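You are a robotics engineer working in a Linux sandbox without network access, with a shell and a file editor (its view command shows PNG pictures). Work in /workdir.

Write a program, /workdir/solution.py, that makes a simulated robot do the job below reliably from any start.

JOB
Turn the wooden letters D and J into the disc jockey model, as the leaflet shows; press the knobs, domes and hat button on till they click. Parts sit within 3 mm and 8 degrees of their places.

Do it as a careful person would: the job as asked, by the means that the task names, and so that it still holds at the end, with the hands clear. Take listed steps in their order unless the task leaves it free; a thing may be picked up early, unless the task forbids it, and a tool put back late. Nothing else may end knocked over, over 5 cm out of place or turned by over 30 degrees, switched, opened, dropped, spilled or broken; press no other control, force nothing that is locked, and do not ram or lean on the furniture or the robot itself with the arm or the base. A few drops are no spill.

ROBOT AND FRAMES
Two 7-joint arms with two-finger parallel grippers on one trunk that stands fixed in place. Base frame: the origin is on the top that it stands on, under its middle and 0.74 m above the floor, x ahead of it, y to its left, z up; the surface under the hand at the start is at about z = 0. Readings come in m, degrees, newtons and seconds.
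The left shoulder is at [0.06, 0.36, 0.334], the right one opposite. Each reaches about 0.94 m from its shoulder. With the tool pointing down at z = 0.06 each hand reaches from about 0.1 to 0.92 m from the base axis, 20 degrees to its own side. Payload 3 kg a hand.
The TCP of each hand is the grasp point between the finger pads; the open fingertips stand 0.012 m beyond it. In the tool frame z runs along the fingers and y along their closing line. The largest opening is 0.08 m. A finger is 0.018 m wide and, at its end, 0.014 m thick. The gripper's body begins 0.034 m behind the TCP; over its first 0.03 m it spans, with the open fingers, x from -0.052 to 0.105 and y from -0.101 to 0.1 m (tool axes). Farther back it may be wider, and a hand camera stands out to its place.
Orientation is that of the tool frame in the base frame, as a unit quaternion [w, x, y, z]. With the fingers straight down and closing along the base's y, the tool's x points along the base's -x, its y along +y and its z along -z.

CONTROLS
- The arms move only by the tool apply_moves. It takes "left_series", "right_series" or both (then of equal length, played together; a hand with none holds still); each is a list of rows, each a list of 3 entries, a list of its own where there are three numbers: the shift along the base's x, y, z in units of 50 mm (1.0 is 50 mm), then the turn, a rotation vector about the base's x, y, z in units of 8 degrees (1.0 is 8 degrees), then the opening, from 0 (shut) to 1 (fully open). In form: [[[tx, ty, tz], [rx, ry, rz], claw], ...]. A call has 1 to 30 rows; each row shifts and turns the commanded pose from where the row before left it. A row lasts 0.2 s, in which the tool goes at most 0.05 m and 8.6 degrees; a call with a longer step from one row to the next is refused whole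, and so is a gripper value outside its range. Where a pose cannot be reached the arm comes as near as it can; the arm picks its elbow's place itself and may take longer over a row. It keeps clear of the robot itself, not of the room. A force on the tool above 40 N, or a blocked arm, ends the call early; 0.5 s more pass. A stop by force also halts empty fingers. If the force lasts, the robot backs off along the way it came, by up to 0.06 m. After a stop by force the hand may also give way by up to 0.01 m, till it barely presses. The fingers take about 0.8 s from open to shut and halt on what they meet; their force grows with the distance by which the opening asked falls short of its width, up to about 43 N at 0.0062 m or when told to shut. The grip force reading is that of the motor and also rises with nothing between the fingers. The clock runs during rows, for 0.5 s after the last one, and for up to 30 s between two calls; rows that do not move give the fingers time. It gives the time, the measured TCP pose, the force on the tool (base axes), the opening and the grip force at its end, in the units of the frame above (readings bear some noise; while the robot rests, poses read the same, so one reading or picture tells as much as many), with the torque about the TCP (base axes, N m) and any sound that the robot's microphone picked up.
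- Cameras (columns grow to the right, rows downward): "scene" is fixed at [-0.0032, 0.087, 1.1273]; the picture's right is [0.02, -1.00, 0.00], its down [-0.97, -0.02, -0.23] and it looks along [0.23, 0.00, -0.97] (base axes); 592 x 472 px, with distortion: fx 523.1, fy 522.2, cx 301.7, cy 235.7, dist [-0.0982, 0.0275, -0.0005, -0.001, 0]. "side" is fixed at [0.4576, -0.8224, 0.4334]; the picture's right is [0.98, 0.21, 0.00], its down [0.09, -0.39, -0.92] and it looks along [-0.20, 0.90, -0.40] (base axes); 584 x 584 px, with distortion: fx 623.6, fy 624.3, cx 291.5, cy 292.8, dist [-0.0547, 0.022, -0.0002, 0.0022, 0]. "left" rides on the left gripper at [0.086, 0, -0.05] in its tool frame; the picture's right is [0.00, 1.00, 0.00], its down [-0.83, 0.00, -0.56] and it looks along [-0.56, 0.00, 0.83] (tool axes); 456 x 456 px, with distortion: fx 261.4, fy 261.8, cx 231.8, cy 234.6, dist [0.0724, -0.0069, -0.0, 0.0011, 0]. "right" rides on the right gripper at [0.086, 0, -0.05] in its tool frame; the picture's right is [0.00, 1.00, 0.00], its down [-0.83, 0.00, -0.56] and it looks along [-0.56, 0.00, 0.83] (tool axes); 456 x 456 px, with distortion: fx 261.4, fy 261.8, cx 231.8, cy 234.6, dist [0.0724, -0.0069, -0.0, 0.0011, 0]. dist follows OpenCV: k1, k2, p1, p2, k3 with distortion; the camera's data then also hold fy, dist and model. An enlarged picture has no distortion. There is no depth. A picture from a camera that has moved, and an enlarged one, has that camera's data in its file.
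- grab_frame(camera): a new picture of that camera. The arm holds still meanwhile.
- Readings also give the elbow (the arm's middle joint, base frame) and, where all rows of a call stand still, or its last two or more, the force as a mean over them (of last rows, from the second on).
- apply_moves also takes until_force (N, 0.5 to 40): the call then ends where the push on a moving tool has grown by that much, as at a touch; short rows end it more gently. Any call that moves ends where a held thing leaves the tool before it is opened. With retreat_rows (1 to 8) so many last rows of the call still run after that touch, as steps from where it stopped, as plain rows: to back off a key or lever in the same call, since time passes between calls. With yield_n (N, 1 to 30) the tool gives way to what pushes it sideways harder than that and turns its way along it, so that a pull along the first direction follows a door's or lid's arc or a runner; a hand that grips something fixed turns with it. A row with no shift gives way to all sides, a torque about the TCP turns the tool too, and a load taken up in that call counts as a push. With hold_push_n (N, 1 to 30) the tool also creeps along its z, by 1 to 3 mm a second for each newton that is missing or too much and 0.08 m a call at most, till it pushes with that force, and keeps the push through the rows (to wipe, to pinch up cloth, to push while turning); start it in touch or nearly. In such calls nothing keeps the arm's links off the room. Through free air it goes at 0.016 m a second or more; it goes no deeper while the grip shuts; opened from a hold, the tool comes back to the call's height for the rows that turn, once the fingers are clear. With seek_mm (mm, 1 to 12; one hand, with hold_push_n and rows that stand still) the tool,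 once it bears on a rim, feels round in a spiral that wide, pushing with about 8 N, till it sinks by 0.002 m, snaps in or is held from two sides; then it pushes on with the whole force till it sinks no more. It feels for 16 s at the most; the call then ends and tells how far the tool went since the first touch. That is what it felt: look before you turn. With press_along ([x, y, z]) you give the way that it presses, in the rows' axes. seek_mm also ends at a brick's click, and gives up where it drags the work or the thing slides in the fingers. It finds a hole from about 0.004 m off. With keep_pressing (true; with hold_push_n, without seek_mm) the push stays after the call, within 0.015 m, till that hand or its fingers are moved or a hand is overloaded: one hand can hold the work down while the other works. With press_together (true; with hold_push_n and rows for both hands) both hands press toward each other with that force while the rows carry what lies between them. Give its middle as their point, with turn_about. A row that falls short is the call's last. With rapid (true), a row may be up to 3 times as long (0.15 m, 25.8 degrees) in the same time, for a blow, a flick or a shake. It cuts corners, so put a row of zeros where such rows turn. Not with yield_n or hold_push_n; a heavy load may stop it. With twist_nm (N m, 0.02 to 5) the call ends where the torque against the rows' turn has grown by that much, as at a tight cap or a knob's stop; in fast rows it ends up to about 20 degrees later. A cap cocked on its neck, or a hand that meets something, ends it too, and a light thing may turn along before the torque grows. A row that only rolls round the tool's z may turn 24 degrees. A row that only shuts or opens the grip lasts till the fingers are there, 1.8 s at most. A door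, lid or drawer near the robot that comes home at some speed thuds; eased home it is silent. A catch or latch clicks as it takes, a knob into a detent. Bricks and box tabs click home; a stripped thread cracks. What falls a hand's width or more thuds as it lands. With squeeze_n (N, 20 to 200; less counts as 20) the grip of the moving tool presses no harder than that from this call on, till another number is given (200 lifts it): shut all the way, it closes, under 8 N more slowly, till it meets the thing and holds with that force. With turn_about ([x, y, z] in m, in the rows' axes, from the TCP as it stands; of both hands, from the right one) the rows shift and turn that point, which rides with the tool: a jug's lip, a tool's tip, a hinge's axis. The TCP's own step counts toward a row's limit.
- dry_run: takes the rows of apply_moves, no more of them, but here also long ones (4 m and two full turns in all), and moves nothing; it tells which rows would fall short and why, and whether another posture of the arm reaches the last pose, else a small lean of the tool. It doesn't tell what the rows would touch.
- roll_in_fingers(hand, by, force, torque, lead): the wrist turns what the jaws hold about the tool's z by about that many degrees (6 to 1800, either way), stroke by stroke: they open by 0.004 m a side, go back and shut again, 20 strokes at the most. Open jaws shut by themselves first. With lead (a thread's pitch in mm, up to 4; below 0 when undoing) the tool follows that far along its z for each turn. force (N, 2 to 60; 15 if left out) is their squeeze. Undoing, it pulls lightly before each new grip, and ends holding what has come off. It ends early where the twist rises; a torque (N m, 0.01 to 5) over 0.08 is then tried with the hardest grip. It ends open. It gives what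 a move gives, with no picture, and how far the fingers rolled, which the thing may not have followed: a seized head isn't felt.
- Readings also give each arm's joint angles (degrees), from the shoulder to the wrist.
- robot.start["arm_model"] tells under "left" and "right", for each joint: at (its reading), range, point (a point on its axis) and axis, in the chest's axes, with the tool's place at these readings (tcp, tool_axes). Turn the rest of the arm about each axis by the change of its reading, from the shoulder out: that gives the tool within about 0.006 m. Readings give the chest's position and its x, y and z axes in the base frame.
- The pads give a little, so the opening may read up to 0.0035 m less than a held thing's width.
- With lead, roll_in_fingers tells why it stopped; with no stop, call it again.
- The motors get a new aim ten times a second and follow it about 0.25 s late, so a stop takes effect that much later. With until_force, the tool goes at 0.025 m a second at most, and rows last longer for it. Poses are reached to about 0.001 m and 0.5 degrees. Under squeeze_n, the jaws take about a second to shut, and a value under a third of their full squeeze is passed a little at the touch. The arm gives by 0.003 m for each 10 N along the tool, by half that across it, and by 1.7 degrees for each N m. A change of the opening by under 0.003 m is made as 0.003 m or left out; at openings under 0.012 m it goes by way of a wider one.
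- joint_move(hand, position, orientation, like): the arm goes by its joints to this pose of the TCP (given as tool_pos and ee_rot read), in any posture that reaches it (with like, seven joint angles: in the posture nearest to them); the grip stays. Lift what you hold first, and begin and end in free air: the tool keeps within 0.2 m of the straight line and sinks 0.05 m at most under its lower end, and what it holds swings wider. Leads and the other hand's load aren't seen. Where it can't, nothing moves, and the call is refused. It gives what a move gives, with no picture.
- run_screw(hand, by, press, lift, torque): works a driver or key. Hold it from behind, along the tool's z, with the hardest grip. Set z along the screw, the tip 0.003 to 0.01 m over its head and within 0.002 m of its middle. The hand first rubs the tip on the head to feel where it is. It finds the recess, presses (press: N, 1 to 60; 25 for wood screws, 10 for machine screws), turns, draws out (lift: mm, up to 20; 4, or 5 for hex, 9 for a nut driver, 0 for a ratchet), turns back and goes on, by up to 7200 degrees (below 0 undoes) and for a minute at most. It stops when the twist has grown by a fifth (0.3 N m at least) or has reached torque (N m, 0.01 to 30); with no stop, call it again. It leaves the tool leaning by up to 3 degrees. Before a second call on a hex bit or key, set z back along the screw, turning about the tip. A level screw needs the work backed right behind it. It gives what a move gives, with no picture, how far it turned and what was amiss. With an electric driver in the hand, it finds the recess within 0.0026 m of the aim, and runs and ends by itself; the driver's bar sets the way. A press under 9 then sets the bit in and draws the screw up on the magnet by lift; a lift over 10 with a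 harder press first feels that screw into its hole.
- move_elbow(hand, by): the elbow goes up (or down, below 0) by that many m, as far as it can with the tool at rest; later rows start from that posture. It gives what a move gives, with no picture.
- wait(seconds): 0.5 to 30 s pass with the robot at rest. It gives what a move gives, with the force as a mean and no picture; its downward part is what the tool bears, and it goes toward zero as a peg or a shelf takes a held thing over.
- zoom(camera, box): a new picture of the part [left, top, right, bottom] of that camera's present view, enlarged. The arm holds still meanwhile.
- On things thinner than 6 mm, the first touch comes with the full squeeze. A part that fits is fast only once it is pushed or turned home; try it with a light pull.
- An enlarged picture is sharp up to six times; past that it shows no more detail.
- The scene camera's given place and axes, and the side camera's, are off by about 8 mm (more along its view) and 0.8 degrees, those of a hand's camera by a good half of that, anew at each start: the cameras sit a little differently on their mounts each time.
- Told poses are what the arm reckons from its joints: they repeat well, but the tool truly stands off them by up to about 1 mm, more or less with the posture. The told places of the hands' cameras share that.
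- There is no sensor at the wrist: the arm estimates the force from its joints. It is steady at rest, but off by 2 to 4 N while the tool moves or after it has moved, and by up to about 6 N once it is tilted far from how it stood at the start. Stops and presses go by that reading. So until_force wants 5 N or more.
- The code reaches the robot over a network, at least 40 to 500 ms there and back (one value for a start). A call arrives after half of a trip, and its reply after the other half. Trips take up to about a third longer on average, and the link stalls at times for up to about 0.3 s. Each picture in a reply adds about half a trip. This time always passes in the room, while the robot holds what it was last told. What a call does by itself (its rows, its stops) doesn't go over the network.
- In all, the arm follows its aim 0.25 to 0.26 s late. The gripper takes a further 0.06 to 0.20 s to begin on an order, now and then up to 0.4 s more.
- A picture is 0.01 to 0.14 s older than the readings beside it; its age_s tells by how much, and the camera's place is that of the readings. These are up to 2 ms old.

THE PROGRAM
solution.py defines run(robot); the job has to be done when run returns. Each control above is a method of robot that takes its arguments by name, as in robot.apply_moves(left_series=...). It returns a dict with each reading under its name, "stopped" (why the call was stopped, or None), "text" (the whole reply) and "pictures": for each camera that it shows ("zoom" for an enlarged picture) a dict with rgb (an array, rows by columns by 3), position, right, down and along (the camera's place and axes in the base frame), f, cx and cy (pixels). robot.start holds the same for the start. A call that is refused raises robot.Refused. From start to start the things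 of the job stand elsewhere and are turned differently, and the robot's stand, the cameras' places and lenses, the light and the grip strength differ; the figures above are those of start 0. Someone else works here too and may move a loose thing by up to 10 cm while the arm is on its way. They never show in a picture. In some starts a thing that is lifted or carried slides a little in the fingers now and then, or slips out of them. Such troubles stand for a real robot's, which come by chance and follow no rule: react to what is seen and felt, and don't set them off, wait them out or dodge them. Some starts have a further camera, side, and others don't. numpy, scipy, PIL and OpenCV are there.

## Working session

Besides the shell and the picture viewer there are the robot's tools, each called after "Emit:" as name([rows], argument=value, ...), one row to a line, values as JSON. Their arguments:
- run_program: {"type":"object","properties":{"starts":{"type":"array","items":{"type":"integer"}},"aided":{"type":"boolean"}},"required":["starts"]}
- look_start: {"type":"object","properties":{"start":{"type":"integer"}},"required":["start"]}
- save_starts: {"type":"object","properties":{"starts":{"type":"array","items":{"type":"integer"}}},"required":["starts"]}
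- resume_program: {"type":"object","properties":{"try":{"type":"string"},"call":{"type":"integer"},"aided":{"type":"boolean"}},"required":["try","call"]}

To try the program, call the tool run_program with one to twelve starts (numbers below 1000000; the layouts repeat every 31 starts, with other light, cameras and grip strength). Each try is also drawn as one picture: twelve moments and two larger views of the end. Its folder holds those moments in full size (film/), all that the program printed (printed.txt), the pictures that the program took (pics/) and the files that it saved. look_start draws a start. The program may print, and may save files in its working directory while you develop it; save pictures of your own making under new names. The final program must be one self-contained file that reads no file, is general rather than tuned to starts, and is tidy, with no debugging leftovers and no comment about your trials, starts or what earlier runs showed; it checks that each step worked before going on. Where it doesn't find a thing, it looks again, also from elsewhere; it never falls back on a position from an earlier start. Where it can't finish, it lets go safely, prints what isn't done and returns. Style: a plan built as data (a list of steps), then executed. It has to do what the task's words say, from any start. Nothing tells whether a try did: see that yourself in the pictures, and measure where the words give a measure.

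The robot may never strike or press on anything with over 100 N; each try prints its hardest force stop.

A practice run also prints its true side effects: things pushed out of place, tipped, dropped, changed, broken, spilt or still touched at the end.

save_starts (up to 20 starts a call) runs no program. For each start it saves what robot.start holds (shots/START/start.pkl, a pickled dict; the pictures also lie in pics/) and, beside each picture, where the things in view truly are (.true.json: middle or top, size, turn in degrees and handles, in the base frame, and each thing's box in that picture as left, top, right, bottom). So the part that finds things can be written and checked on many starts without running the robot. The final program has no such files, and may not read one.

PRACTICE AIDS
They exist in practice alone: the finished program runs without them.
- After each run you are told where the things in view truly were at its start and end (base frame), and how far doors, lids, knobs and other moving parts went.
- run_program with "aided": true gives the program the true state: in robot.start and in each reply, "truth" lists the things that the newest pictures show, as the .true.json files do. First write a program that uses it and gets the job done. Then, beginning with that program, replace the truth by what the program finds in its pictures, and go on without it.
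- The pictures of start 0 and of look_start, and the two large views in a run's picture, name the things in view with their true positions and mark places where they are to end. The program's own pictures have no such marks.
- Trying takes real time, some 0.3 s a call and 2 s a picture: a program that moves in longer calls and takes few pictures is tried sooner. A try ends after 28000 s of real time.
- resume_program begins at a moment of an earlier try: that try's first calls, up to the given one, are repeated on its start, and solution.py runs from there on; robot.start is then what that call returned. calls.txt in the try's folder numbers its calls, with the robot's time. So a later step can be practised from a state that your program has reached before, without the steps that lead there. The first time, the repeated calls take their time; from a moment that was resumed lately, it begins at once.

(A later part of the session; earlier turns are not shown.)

View /workdir/tmp/a.png

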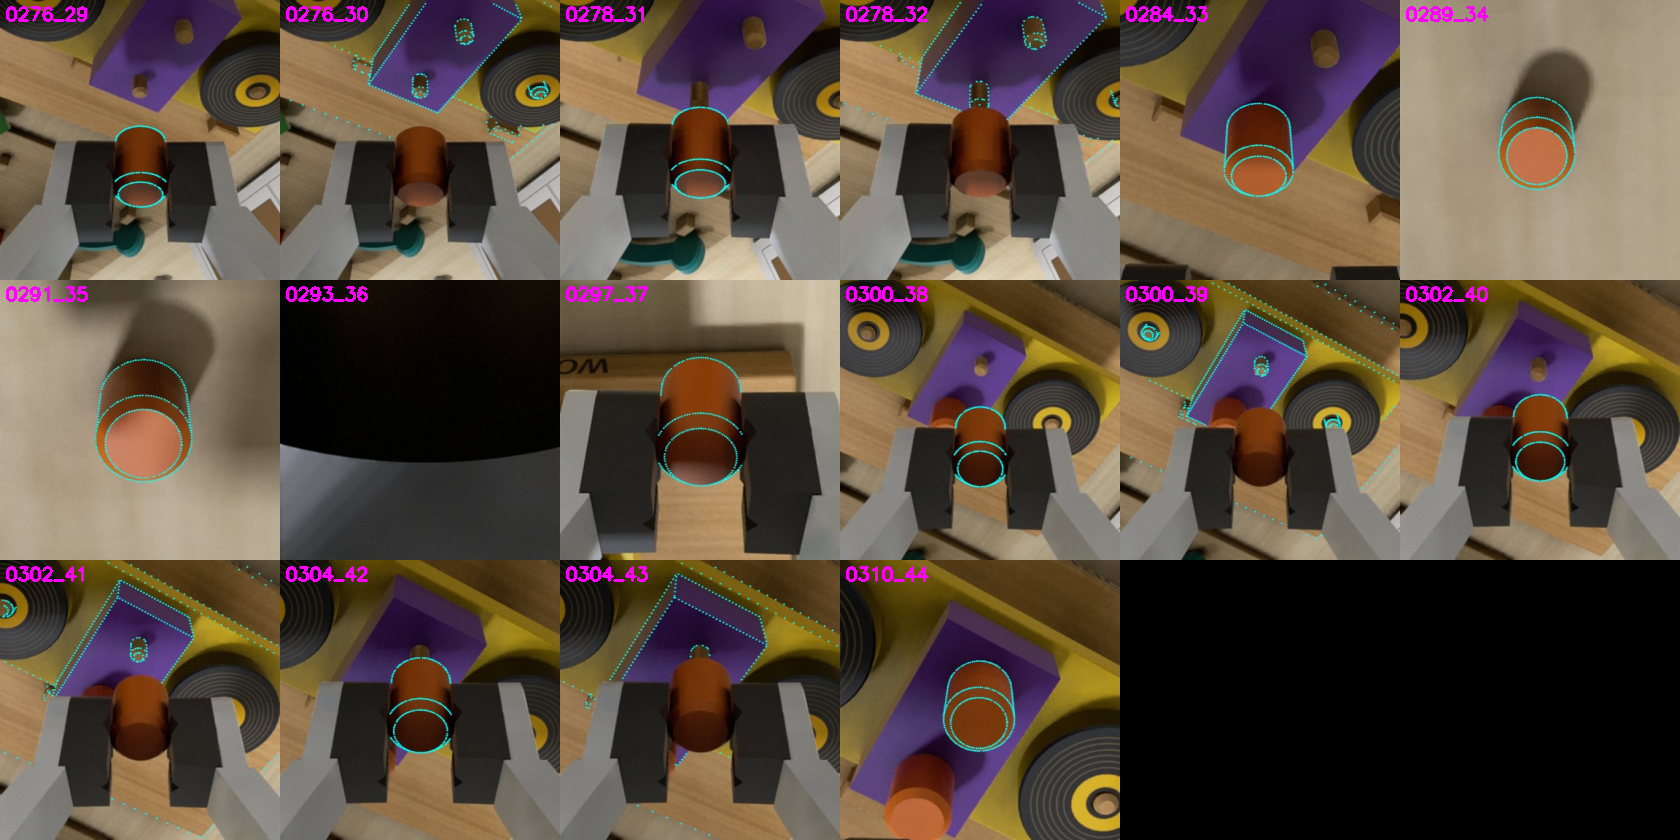

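```bash
cd /workdir; wc -l src/*.py; ls dev tmp | head -120
```

```text
   113 src/10_geometry.py
    50 src/15_colours.py
   168 src/20_shapes.py
   184 src/25_kit.py
   122 src/30_arm.py
   180 src/35_space.py
   206 src/40_edges.py
    86 src/45_fit.py
    82 src/55_room.py
    85 src/57_hull.py
   141 src/58_search.py
   268 src/60_hand.py
   238 src/65_reach.py
   246 src/70_cell.py
    41 src/75_plan.py
    45 src/78_moves.py
   181 src/80_work.py
  2436 total
dev:
ba.py
ba2.py
build.sh
cmp.py
e1.py
e2.py
e3.py
e4.py
e5.py
e6.py
e7.py
e8.py
e9.py
fake.py
fing.py
hooks.py
load.py
models.py
models2.py
mont.py
off.py
offl.py
ovm.py
res.sh
sim.py
sub.py
top.py
x2.py
xlib.py

tmp:
a.png
b.png
ba1.pkl
ba2.pkl
ba2b.pkl
ba3.pkl
bodies0.pkl
bodies19.pkl
bodies22.pkl
bodies3.pkl
bodies7.pkl
bodies8.pkl
c.png
m0.png
m16.png
m24.png
m8.png
o1
o1.txt
o2
o2.txt
p1.py
p2.py
p3.py
resume.txt
s1.py
s10.py
s11.py
s12.py
s13.py
s14.py
s15.py
s16.py
s17.py
s18.py
s19.py
s2.py
s20.py
s21.py
s22.py
s23.py
s24.py
s3.py
s4.py
s5.py
s6.py
s7.py
s8.py
s9.py
sim0
t1.py
t2.py
yaw.txt
```

```bash
cd /workdir; cat src/10_geometry.py src/15_colours.py src/20_shapes.py src/25_kit.py
```

```text
import itertools
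from dataclasses import dataclass, field
from functools import cached_property, lru_cache

import cv2
import numpy as np
from scipy import ndimage
from scipy.spatial import ConvexHull, cKDTree
from scipy.spatial.transform import Rotation

cv2.setNumThreads(0)

MM = 0.001
DEG = np.pi / 180
UP = np.array([0.0, 0.0, 1.0])


# ----------------------------------------------------------------------------
# Frames
# ----------------------------------------------------------------------------

def frame(rot=None, pos=None):
    """A 4 x 4 pose (or a stack of them) from a rotation and a position."""
    rot = np.eye(3) if rot is None else np.asarray(rot, float)
    pos = np.zeros(3) if pos is None else np.asarray(pos, float)
    out = np.zeros(np.broadcast_shapes(rot.shape[:-2], pos.shape[:-1]) + (4, 4))
    out[..., :3, :3], out[..., :3, 3], out[..., 3, 3] = rot, pos, 1
    return out


def turn(axis, angle):
    """Rotation matrices about the x (0), y (1) or z (2) axis."""
    angle = np.asarray(angle, float)
    i, j = (axis + 1) % 3, (axis + 2) % 3
    out = np.zeros(angle.shape + (3, 3))
    out[..., axis, axis] = 1
    out[..., i, i] = out[..., j, j] = np.cos(angle)
    out[..., j, i] = np.sin(angle)
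    out[..., i, j] = -out[..., j, i]
    return out


def inverse(pose):
    rot = np.swapaxes(pose[..., :3, :3], -1, -2)
    return frame(rot, -(rot @ pose[..., :3, 3:])[..., 0])


def carry(pose, points):
    """Points taken through a pose, or through each of a stack of poses."""
    points = np.asarray(points, float)
    if points.ndim == 1:
        return pose[..., :3, :3] @ points + pose[..., :3, 3]
    return points @ np.swapaxes(pose[..., :3, :3], -1, -2) + pose[..., None, :3, 3]


def shifted(pose, by):
    return frame(pos=by) @ pose


def rot_of(vector):
    return Rotation.from_rotvec(vector).as_matrix()


def vector_of(rot):
    return Rotation.from_matrix(rot).as_rotvec()


def dot(a, b):
    return np.einsum('...i,...i->...', a, b)


def norm(v):
    return np.sqrt(dot(v, v))


def unit(v):
    v = np.asarray(v, float)
    return v / np.maximum(norm(v), 1e-12)[..., None]


def angle_between(a, b):
    return np.arccos(np.clip(dot(unit(a), unit(b)), -1, 1))


def rot_onto(a, b):
    """The least rotation that takes direction a to direction b."""
    axis = np.cross(unit(a), unit(b))
    if norm(axis) < 1e-9:
        axis = np.cross(a, [0.6, 0.8, 0.0] if abs(unit(a)[2]) > 0.5 else UP)
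    return rot_of(unit(axis) * angle_between(a, b))


def gap(a, b):
    """Distance and angle between two poses."""
    cosine = (np.sum(a[..., :3, :3] * b[..., :3, :3], (-1, -2)) - 1) / 2
    return norm(a[..., :3, 3] - b[..., :3, 3]), np.arccos(np.clip(cosine, -1, 1))


def steps_between(a, b):
    """The shift and the rotation vector from one pose to another."""
    return b[:3, 3] - a[:3, 3], vector_of(b[:3, :3] @ a[:3, :3].T)


def between(a, b, share):
    shift, rotation = steps_between(a, b)
    return frame(rot_of(rotation * share) @ a[:3, :3], a[:3, 3] + share * shift)


def box_distance(points, low, high):
    """Signed distance from points to a box that lies along the axes."""
    out = np.maximum(low - points, points - high)
    return norm(np.maximum(out, 0)) + np.minimum(np.maximum.reduce(list(np.moveaxis(out, -1, 0))), 0)

# ----------------------------------------------------------------------------
# Colours
# ----------------------------------------------------------------------------

ANY_HUE = (-200, 560)
COLOURS = {  # ranges of hue, saturation and brightness
    'red': ((352, 368), (0.45, 1), (25, 999)), 'orange': ((12, 24), (0.5, 1), (45, 999)),
    'yellow': ((42, 58), (0.48, 1), (45, 999)), 'green': ((85, 140), (0.22, 1), (15, 999)),
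    'teal': ((158, 195), (0.22, 1), (15, 999)), 'blue': ((212, 240), (0.36, 1), (20, 999)),
    'purple': ((258, 292), (0.3, 1), (20, 999)), 'pink': ((318, 346), (0.2, 0.75), (45, 999)),
    'white': (ANY_HUE, (0, 0.14), (55, 999)), 'black': (ANY_HUE, (0, 0.24), (0, 76)),
    'wood': ((27, 39), (0.38, 0.9), (30, 999)), 'grey': (ANY_HUE, (0, 0.25), (45, 200)),
    'hole': (ANY_HUE, (0, 1), (0, 999))}
COLOUR_INDEX = {name: i for i, name in enumerate(COLOURS)}
WHITE, BLACK, WOOD, GREY, HOLE, BACKDROP, UNSEEN = range(COLOUR_INDEX['white'], len(COLOURS) + 2)
COLOUR_MIDDLES = np.mean(list(COLOURS.values()), -1).astype(np.float32)
COLOUR_SPANS = np.ptp(list(COLOURS.values()), axis=-1).astype(np.float32) / 2


def shades(rgb):
    """Hue, saturation and brightness; the saturation is damped in the dark, where it is mostly noise."""
    hsv = cv2.cvtColor(np.asarray(rgb, np.float32).reshape(1, -1, 3), cv2.COLOR_RGB2HSV).reshape(np.shape(rgb))
    hsv[..., 1] *= hsv[..., 2] / (hsv[..., 2] + 14 + np.maximum(40 - hsv[..., 2], 0))
    return hsv


def likeness(hsv, colour, slack=1.0):
    """From 0 to 1, how well shades pass for a colour."""
    off, span = np.abs(hsv - COLOUR_MIDDLES[colour]), COLOUR_SPANS[colour]
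    off[..., 0] = np.minimum(off[..., 0], np.abs(360 - off[..., 0]))
    out = np.maximum(off - span, 0)
    square = (out[..., 0] / (0.3 * span[..., 0])) ** 2 + (out[..., 1] / 0.045) ** 2 + (out[..., 2] / 10) ** 2
    return np.exp(-0.5 * square / slack ** 2)


def paint_labels(rgb, window):
    """The paint that each pixel shows; all that is none counts as wood.

    White and black are judged against the surroundings within a window of so many pixels.
    """
    hsv = shades(rgb)
    levels = np.clip(hsv * [0, 255, 1], 1, 255).astype(np.uint8)
    around = cv2.medianBlur(levels, min(int(window), 254) | 1).astype(np.float32)
    relative = hsv * np.clip(np.float32([1, 0.3 * 255, 140]) / around, np.float32([1, 0.65, 0.7]), np.float32([1, 2, 1.6]))
    likes = [likeness(hsv, colour) for colour in range(WHITE)] + [likeness(relative - np.float32([0, 0, 45]), WHITE)]
    relative[..., 1] = hsv[..., 1] * np.clip(relative[..., 2] / 70, 0.62, 1)
    likes += [likeness(relative, BLACK), np.full(hsv.shape[:-1], 0.6, np.float32)]
    return np.argmax(likes, 0).astype(np.uint8)



# ----------------------------------------------------------------------------
# Shapes: unions of convex pieces, given in millimetres
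# ----------------------------------------------------------------------------

CREASE = 36 * DEG


def block(x, y, z):
    return np.array(list(itertools.product(x, y, z)), float)


def slab(width, depth, z):
    return block((-width / 2, width / 2), (-depth / 2, depth / 2), z)


def prism(outline, depth):
    """An outline in x and z, drawn out along y."""
    return np.array([(x, y, z) for x, z in outline for y in (-depth / 2, depth / 2)], float)


def band(outer, inner, depth):
    """The prisms between two lines that run side by side."""
    return [prism([outer[i], outer[i + 1], inner[i + 1], inner[i]], depth) for i in range(len(outer) - 1)]


def arc(centre, radii, degrees):
    angles = np.asarray(degrees) * DEG
    return list(np.c_[np.cos(angles), np.sin(angles)] * radii + centre)


def lathe(profile, sides=32):
    """A profile of (radius, z) turned about z."""
    return np.vstack([turn(2, np.arange(sides) * 2 * np.pi / sides) @ [r, 0, z] for r, z in profile])


def peg(radius, z, height, bevel):
    return lathe([(radius, z), (radius, z + height - bevel), (radius - bevel, z + height)], 20)


def tenon(width, depth, z, height, bevel):
    return np.vstack([slab(width, depth, (z, z + height - bevel)),
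                      slab(width - 2 * bevel, depth - 2 * bevel, (z + height,))])


def patch(radius, z, layer=1):
    """A round mark on a level face: above it, or below it for a negative layer."""
    return lathe([(radius, z), (radius, z + 0.03 * layer)], 24)


def upright(points, y):
    """Level marks stood up on the face at y, so that their y becomes z."""
    return np.c_[points[:, 0], y + np.sign(y) * points[:, 2], points[:, 1]]


def limb(path, radius):
    """A bent rod with mitred joints."""
    path = np.asarray(path, float)
    ways = unit(np.diff(path, axis=0))
    ring = lathe([(radius, 0)], 20) @ rot_onto(UP, ways[0]).T + path[0]
    pieces = []
    for i, way in enumerate(ways):
        normal = unit(way + ways[min(i + 1, len(ways) - 1)])
        end = ring + ((path[i + 1] - ring) @ normal / (way @ normal))[:, None] * way
        pieces.append(np.vstack([ring, end]))
        ring = end
    return pieces


def ball(centre, radius):
    return lathe(arc((0, 0), radius, np.linspace(-78, 78, 8)), 16) + centre


class Shape:
    """Convex pieces, each of one colour, with what it takes to trace rays, list edges and test for contact."""

    def __init__(self, pieces):
        planes, edges, corners, triangles = [], [], [], []
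        for index, (_, points) in enumerate(pieces):
            hull = ConvexHull(points * MM)
            normals = hull.equations[:, :3]
            face = np.argmax(normals @ normals.T > 1 - 1e-9, 1)
            planes.append(hull.equations[np.unique(face)])
            offset = sum(map(len, corners))
            for i, (simplex, neighbours) in enumerate(zip(hull.simplices, hull.neighbors)):
                edges += [(*(np.delete(simplex, k) + offset), index, *normals[i], *normals[j])
                          for k, j in enumerate(neighbours) if i < j and face[i] != face[j]]
            corners.append(points * MM)
            triangles.append(np.c_[hull.simplices + offset, np.full(len(normals), index), normals])
        self.colours = np.array([COLOUR_INDEX[colour] for colour, _ in pieces])
        self.planes = np.vstack(planes).astype(np.float32)
        self.starts = np.cumsum([0] + [len(p) for p in planes[:-1]])
        self.plane_piece = np.repeat(np.arange(len(planes)), [len(p) for p in planes])
        self.piece_sizes = np.array([norm(np.ptp(points, axis=0)) for points in corners])
        self.corners = np.vstack(corners)
        self.triangles = np.vstack(triangles)
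        self.low, self.high = self.corners.min(0), self.corners.max(0)
        self.centre = (self.low + self.high) / 2
        self.radius = norm(self.corners - self.centre).max()
        self.edge_ends, self.edge_normals, self.sharp = self.outer_edges(np.array(edges))

    def outer_edges(self, edges):
        """The edges on the outside, with the normals on their two sides and whether they show as a line."""
        ends, piece, normals = edges[:, :2].astype(int), edges[:, 2].astype(int), edges[:, 3:].reshape(-1, 2, 3)
        middles = self.corners[ends].mean(1)
        cosine = np.sum(normals[:, 0] * normals[:, 1], 1)[:, None, None]
        probes = middles[:, None] + 0.15 * MM * unit(cosine * normals - normals[:, ::-1]) + 0.01 * MM * normals
        heights = probes @ self.planes[:, :3].T + self.planes[:, 3]
        depths = np.maximum.reduceat(heights, self.starts, -1)
        buried, cover = depths.min(-1) < 0, depths.argmin(-1)
        goes_on = (self.plane_piece == cover[..., None]) & (normals @ self.planes[:, :3].T > -0.99)
        normals = np.where(buried[..., None], self.planes[np.where(goes_on, heights, -1).argmax(-1), :3], normals)
        colours = self.colours[np.where(buried, cover, piece[:, None])]
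        cosine = np.sum(normals[:, 0] * normals[:, 1], 1)
        sharp = (cosine < np.cos(CREASE)) | (colours[:, 0] != colours[:, 1])
        outside = np.nonzero(~buried.all(1) & (sharp | (cosine < 0.9999)))[0]
        twins = cKDTree(middles[outside]).query_pairs(0.1 * MM, output_type='ndarray')
        outside = np.delete(outside, twins[:, 1])
        return ends[outside], normals[outside], sharp[outside]

    @cached_property
    def cloud(self):
        return self.surface(np.clip(self.radius / 14, 2 * MM, 12 * MM))[0]

    @cached_property
    def skin(self):
        return self.surface(np.clip(self.radius / 12, 1.2 * MM, 12 * MM))

    def depth(self, points):
        """How far points lie outside the shape (less than the true distance off its corners; below 0 inside)."""
        heights = np.asarray(points, np.float32) @ self.planes[:, :3].T + self.planes[:, 3]
        return np.maximum.reduceat(heights, self.starts, -1).min(-1)

    def trace(self, origin, rays):
        """Where rays from one origin first meet the shape: the multiple of the ray (infinite on a miss) and the plane."""
        heights = self.planes[:, :3] @ np.float32(origin) + self.planes[:, 3]
        closing = (self.planes[:, :3] / -np.where(heights == 0, 1e-9, heights)[:, None]) @ rays.T.astype(np.float32)
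        front = (heights >= 0)[:, None]
        entry = np.where(front, closing, np.inf)
        enter = np.minimum.reduceat(entry, self.starts)
        leave = np.maximum.reduceat(np.where(front, 0, closing), self.starts)
        enter[enter <= leave] = 0
        piece = enter.argmax(0)
        with np.errstate(divide='ignore'):
            return 1 / enter.max(0), np.where(self.plane_piece[:, None] == piece, entry, np.inf).argmin(0)

    def surface(self, step):
        """Points on the outside, a step apart or closer on small pieces, with their normals and colours."""
        rng = np.random.default_rng(0)
        a, b, c = self.corners[self.triangles[:, :3].astype(int)].transpose(1, 0, 2)
        area = norm(np.cross(b - a, c - a)) / 2
        rim = norm(b - a) + norm(c - a) + norm(c - b)
        steps = np.minimum(step, np.maximum(2 * MM, self.piece_sizes / 8))[self.triangles[:, 3].astype(int)]
        owner = np.repeat(np.arange(len(a)), (area * 6 / steps ** 2 + rim * 2 / steps).astype(int) + 3)
        weights = rng.dirichlet((1, 1, 1), len(owner))
        weights[::2] *= 1 - np.eye(3)[rng.integers(3, size=len(weights[::2]))]
        first = np.searchsorted(owner, np.arange(len(a)))
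        for k in range(3):
            weights[first + k] = np.eye(3)[k]
        weights /= weights.sum(1, keepdims=True)
        order = np.argsort((weights > 0).sum(1), kind='stable')
        points = np.einsum('nk,knj->nj', weights, np.array([a, b, c])[:, owner])[order]
        normals, piece = self.triangles[owner[order], 4:], self.triangles[owner[order], 3].astype(int)
        outside = np.concatenate([self.depth(p) for p in np.array_split(points + 2e-5 * normals, 8)]) > 1e-5
        points, normals, piece, steps = points[outside], normals[outside], piece[outside], steps[owner[order]][outside, None]
        keep = np.unique(np.round((points - self.centre) / steps) * steps, axis=0, return_index=True)[1]
        return points[keep], normals[keep], self.colours[piece[keep]]


# ----------------------------------------------------------------------------
# The kit. A part's frame lies in the mouth of its socket, with z up and -y to the front.
# ----------------------------------------------------------------------------

ROUND = 24
X, Y, Z = np.eye(3)
STAGE_TOP = 18


@dataclass(eq=False)
class Kind:
    """A sort of thing: its look, how many turns about z leave it the same, and where fingers can pinch it."""
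    pieces: list
    turns: int = 1
    pinches: list = ()  # (closing axis, width, places), in millimetres
    label: str = None   # the colour of a small mark that gives it away

    @cached_property
    def shape(self):
        return Shape(self.pieces)

    @cached_property
    def volume(self):
        return sum(ConvexHull(points * MM).volume for colour, points in self.pieces if colour == self.pieces[0][0])

    @property
    def colour(self):
        return COLOUR_INDEX[self.pieces[0][0]]

    @property
    def symmetries(self):
        return frame(turn(2, np.arange(self.turns) * 2 * np.pi / self.turns))

    @cached_property
    def rests(self):
        """The poses in which it lies firmly on a level top, with its weight over the origin; the most upright first."""
        grid = self.shape.low + np.ptp(self.shape.corners, axis=0) * (np.argwhere(np.ones((15, 15, 15))) + 0.5) / 15
        middle = grid[self.shape.depth(grid) < 0].mean(0)
        corners, found = self.shape.corners - middle, []
        hull = ConvexHull(corners)
        a, b, c = corners[hull.simplices].transpose(1, 0, 2)
        for x, y, z in hull.equations[np.argsort(-norm(np.cross(b - a, c - a))), :3]:
            rot = rot_onto((0, np.hypot(x, y), z) if self.turns == ROUND else (x, y, z), -UP)
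            if all(rot[2] @ other[2, :3] < np.cos(8 * DEG) for other in found):
                local = corners @ rot.T
                height = -local[:, 2].min()
                foot = local[local[:, 2] < 0.35 * MM - height, :2]
                if len(foot) > 2 and ConvexHull(foot, qhull_options='QJ').equations[:, 2].max() < -0.12 * height:
                    found.append(frame(rot, height * UP - rot @ middle))
        return np.array(sorted(found, key=lambda pose: -pose[2, 2]))


@dataclass(eq=False)
class Body:
    kind: Kind
    pose: np.ndarray
    step: object = None  # the step of the plan that has put it in its place

    @property
    def shape(self):
        return self.kind.shape

    @cached_property
    def centre(self):
        return carry(self.pose, self.shape.centre)

    @property
    def cloud(self):
        return carry(self.pose, self.shape.cloud)

    def moved(self, by):
        return Body(self.kind, by @ self.pose, self.step)

    def move(self, by):
        self.pose, self.centre = by @ self.pose, carry(by, self.centre)


def painted(colour, *pieces):
    return [(colour, piece) for piece in pieces]


def both_sides(piece, by=(0, 0, 0)):
    return [(piece + by) * [side, 1, 1] for side in (1, -1)]


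def round_socket(radius):
    return painted('hole', patch(radius + 1.1, 0, -1))


def slot(width, depth):
    return painted('hole', slab(width + 2.2, depth + 2.2, (-0.03, 0)))


def round_rod(start, end, share, degrees):
    """Pinches on a rod of 10 mm, turned round it by so many degrees."""
    start, end = np.array(start, float), np.array(end, float)
    ring = rot_of(np.outer(np.array(degrees) * DEG, unit(end - start))) @ unit(np.cross(end - start, UP))
    return [(axis, 10, [start + share * (end - start)]) for axis in ring]


def cone(radius, z, rim, dot):
    return [(colour, upright(patch(r, 0, layer) + (0, z, 0), -20))
            for colour, r, layer in (('grey', radius, 1), ('black', radius - rim, 2), ('grey', dot, 3))]


def letter_j():
    bend = np.linspace(180, 270, 7)
    outer = [(-23, 27)] + arc((-9, 14), 14, bend) + arc((9, 14), 14, bend + 90) + [(23, 45)]
    inner = [(-11, 27)] + arc((-6, 18), 5, bend) + arc((6, 18), 5, bend + 90) + [(11, 45)]
    return band(outer, inner, 20) + [block((-14, 23), (-10, 10), (45, 54))]


def letter_d():
    bend = np.linspace(0, 180, 17)
    outer, inner = arc((0, 8.8), (26, 25.9), bend), arc((0, 10), (14.1, 15.1), bend)
    return band(outer, inner, 20) + [prism([(-26, 0), (26, 0), outer[0], inner[0], inner[-1], outer[-1]], 20)]


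def headband():
    outer = [(34, -42)] + arc((0, -25.7), (34, 34.3), np.linspace(0, 77, 9))
    inner = [(28.5, -42)] + arc((0, -25.7), (28.5, 28.7), np.linspace(0, 75, 9))
    cup = lathe([(11, 28.5), (13, 30.5), (13, 37.5), (10, 40.5)], 24)[:, ::-1] - 50 * Z
    return [half for piece in band(outer, inner, 12) + [cup] for half in both_sides(piece)]


def toy_arm(path):
    return (painted('green', slab(16, 18, (0, 13))) + painted('wood', *limb(path, 5), ball(path[-1], 6))
            + slot(7, 7))


REACHING_PATH = [(-3.4, -11.2, 6), (-14, -26, 6), (-15.2, -48, 6)]
RAISED_PATH = [(10.9, 0, 7), (22.8, 0, 9.7), (24.9, 0, 12.4), (24, 0, 38)]

STAGE_PEGS = Kind(painted('wood', *both_sides(peg(3, STAGE_TOP, 11, 1), (43, -42, 0)),
                          *(tenon(18, 8, STAGE_TOP, 10.2, 1.1) + (x, y, 0) for x, y in ((-96, 30), (0, 24), (96, 30)))))
STAGE = Kind(painted('wood', slab(250, 160, (0, STAGE_TOP))) + STAGE_PEGS.pieces)
LEG = Kind(painted('white', lathe([(12, 0), (12, 40)])) + painted('wood', peg(3, 40, 21, 1.2)) + round_socket(3),
           ROUND, [(X, 24, [(0, 0, z) for z in (30, 20, 10)])])
DESK = Kind(painted('yellow', slab(136, 54, (0, 10))) + painted('wood', tenon(8, 18, 10, 7, 1.2))
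            + painted('hole', *both_sides(patch(3.25, 10), 43 * X), *both_sides(patch(4.2, 0, -1), 43 * X)),
            2, [(Y, 54, [(x, 0, 6) for x in (0, 20, 45)]), (Z, 10, [(58, 0, 5), (20, 18, 5), (20, -18, 5)])])
RECORD = Kind(painted('black', lathe([(21, 0), (21, 9)], 48)) + painted('yellow', patch(8.1, 9))
              + painted('black', patch(4.5, 9, 2)), ROUND, [(X, 42, [(0, 0, 6)]), (Z, 9, [(14, 0, 4.5)])], 'yellow')
MIXER = Kind(painted('purple', slab(28, 48, (0, 14)))
             + painted('wood', *(peg(2.5, 14, 7, 1) + y * Y for y in (-13, 13))) + slot(8, 18),
             2, [(Y, 48, [(0, 0, 7)]), (X, 28, [(0, 0, 7), (0, 14, 7)])])
KNOB = Kind(painted('orange', lathe([(7, 0), (7, 13.5), (5.5, 15)])) + round_socket(2.5),
            ROUND, [(X, 14, [(0, 0, 9), (0, 0, 5)])])
TROUSERS = Kind(painted('blue', slab(38, 24, (0, 46))) + painted('wood', tenon(18, 8, 46, 10, 1.2)) + slot(18, 8)
                + painted('white', *(shoe for y in (-12, 12) for shoe in both_sides(upright(np.vstack(
                    [patch(3, 0) + (x, 4, 0) for x in (4.5, 15)]), y)))),
                2, [(X, 38, [(0, 0, z) for z in (36, 23, 10)]),
                    (Y, 24, [(x, 0, z) for x in (0, 10) for z in (36, 23, 10)]), (Z, 56, [(0, 0, 28)])])
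SHIRT = Kind(painted('green', prism([(19, 0), (36, 17), (36, 24), (-36, 24), (-36, 17), (-19, 0)], 24),
                     slab(35, 24, (24, 39)))
             + painted('wood', tenon(14, 8, 39, 9, 1.1), *both_sides(tenon(7, 7, 24, 10, 1.1), 27 * X)) + slot(18, 8),
             2, [(Y, 24, [(0, 0, 30), (0, 0, 19), (0, 0, 8), (22, 0, 16)]), (X, 72, [(0, 0, 20.5)]),
                 (Z, 48, [(0, 0, 24)])])
REACHING_ARM = Kind(toy_arm(REACHING_PATH), 1, [(X, 16, [(0, 1, 7)]), (Z, 13, [(0, 1, 6.5)])]
                    + round_rod(*REACHING_PATH[:2], 0.45, (0, 15, -15))
                    + round_rod(*REACHING_PATH[1:], 0.45, (0, 15, -15, 30, -30, 68, -72, 90)))
RAISED_ARM = Kind(toy_arm(RAISED_PATH), 1, [(Y, 18, [(0, 0, 7), (3, 0, 7)]), (Z, 13, [(-2, 0, 6.5)])]
                  + round_rod(*RAISED_PATH[2:], 0.5, (0, 76, 104, 90, 60, 120, 30, 150)))
HEAD = Kind(painted('orange', *letter_j()) + painted('wood', tenon(14, 8, 54, 7, 1.2)) + slot(14, 8), 1,
            [(Y, 20, [(0, 0, 49), (16, 0, 47), (17, 0, 30), (0, 0, 7), (-16, 0, 17)]), (X, 46, [(0, 0, 20)]),
             (X, 12, [(17, 0, 33)]), (Z, 61, [(0, 0, 30.5)])])
HAT = Kind(painted('red', *letter_d()) + painted('wood', tenon(7, 7, 34, 9, 1), peg(2.5, 43, 7, 1)) + slot(14, 8), 2,
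           [(Y, 20, [(0, 0, 29), (18, 0, 16), (0, 0, 5)]), (X, 52, [(0, 0, 5)])])
HEADPHONES = Kind(painted('teal', slab(18, 16, (0, 8.7)), *headband()) + painted('hole', slab(7.6, 7.6, (-0.03, 8.73))),
                  2, [(Y, 16, [(0, 0, 4.5)]), (X, 68, [(0, 0, -28)]), (Y, 12, [(22, 0, -3.5), (31, 0, -26)]),
                      (X, 5.5, [(31.2, 0, -27)]),
                      (unit(X + Z), 6, [(22, 0, -3.5)]), (X, 12, [(34.5, 0, -50)]), (Y, 26, [(34, 0, -50)])])
BUTTON = Kind(painted('white', lathe([(7.5, 0), (7.5, 11.5), (6, 13)])) + round_socket(2.5),
              ROUND, [(X, 15, [(0, 0, 7)])])
SPEAKER = Kind(painted('black', slab(44, 40, (0, 62))) + painted('wood', peg(3, 62, 8, 1.2)) + slot(18, 8)
               + cone(16.1, 21, 2.3, 4.9) + cone(7.8, 47, 1.1, 2.4),
               1, [(axis, width, [(0, 0, z) for z in (50, 31, 12)]) for axis, width in ((X, 44), (Y, 40))])
DOME = Kind(painted('pink', lathe([(12, 0), (12, 13.4), (10.8, 18.5), (9, 21.2), (6.1, 24)]))
            + round_socket(3), ROUND, [(X, 24, [(0, 0, 8)])])

FINGER = Kind(painted('black', block((-8.8, 8.8), (0, 9.5), (-5.8, 9.5)))
              + painted('white', block((-8.8, 8.8), (9.5, 14.4), (-5.8, 9.5)), np.vstack(
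                  [block((-8.4, 8.4), (8.2, 15.8), (-5.8,)), block((-12.2, 12.2), (20.5, 28.5), (-30,))])))
```

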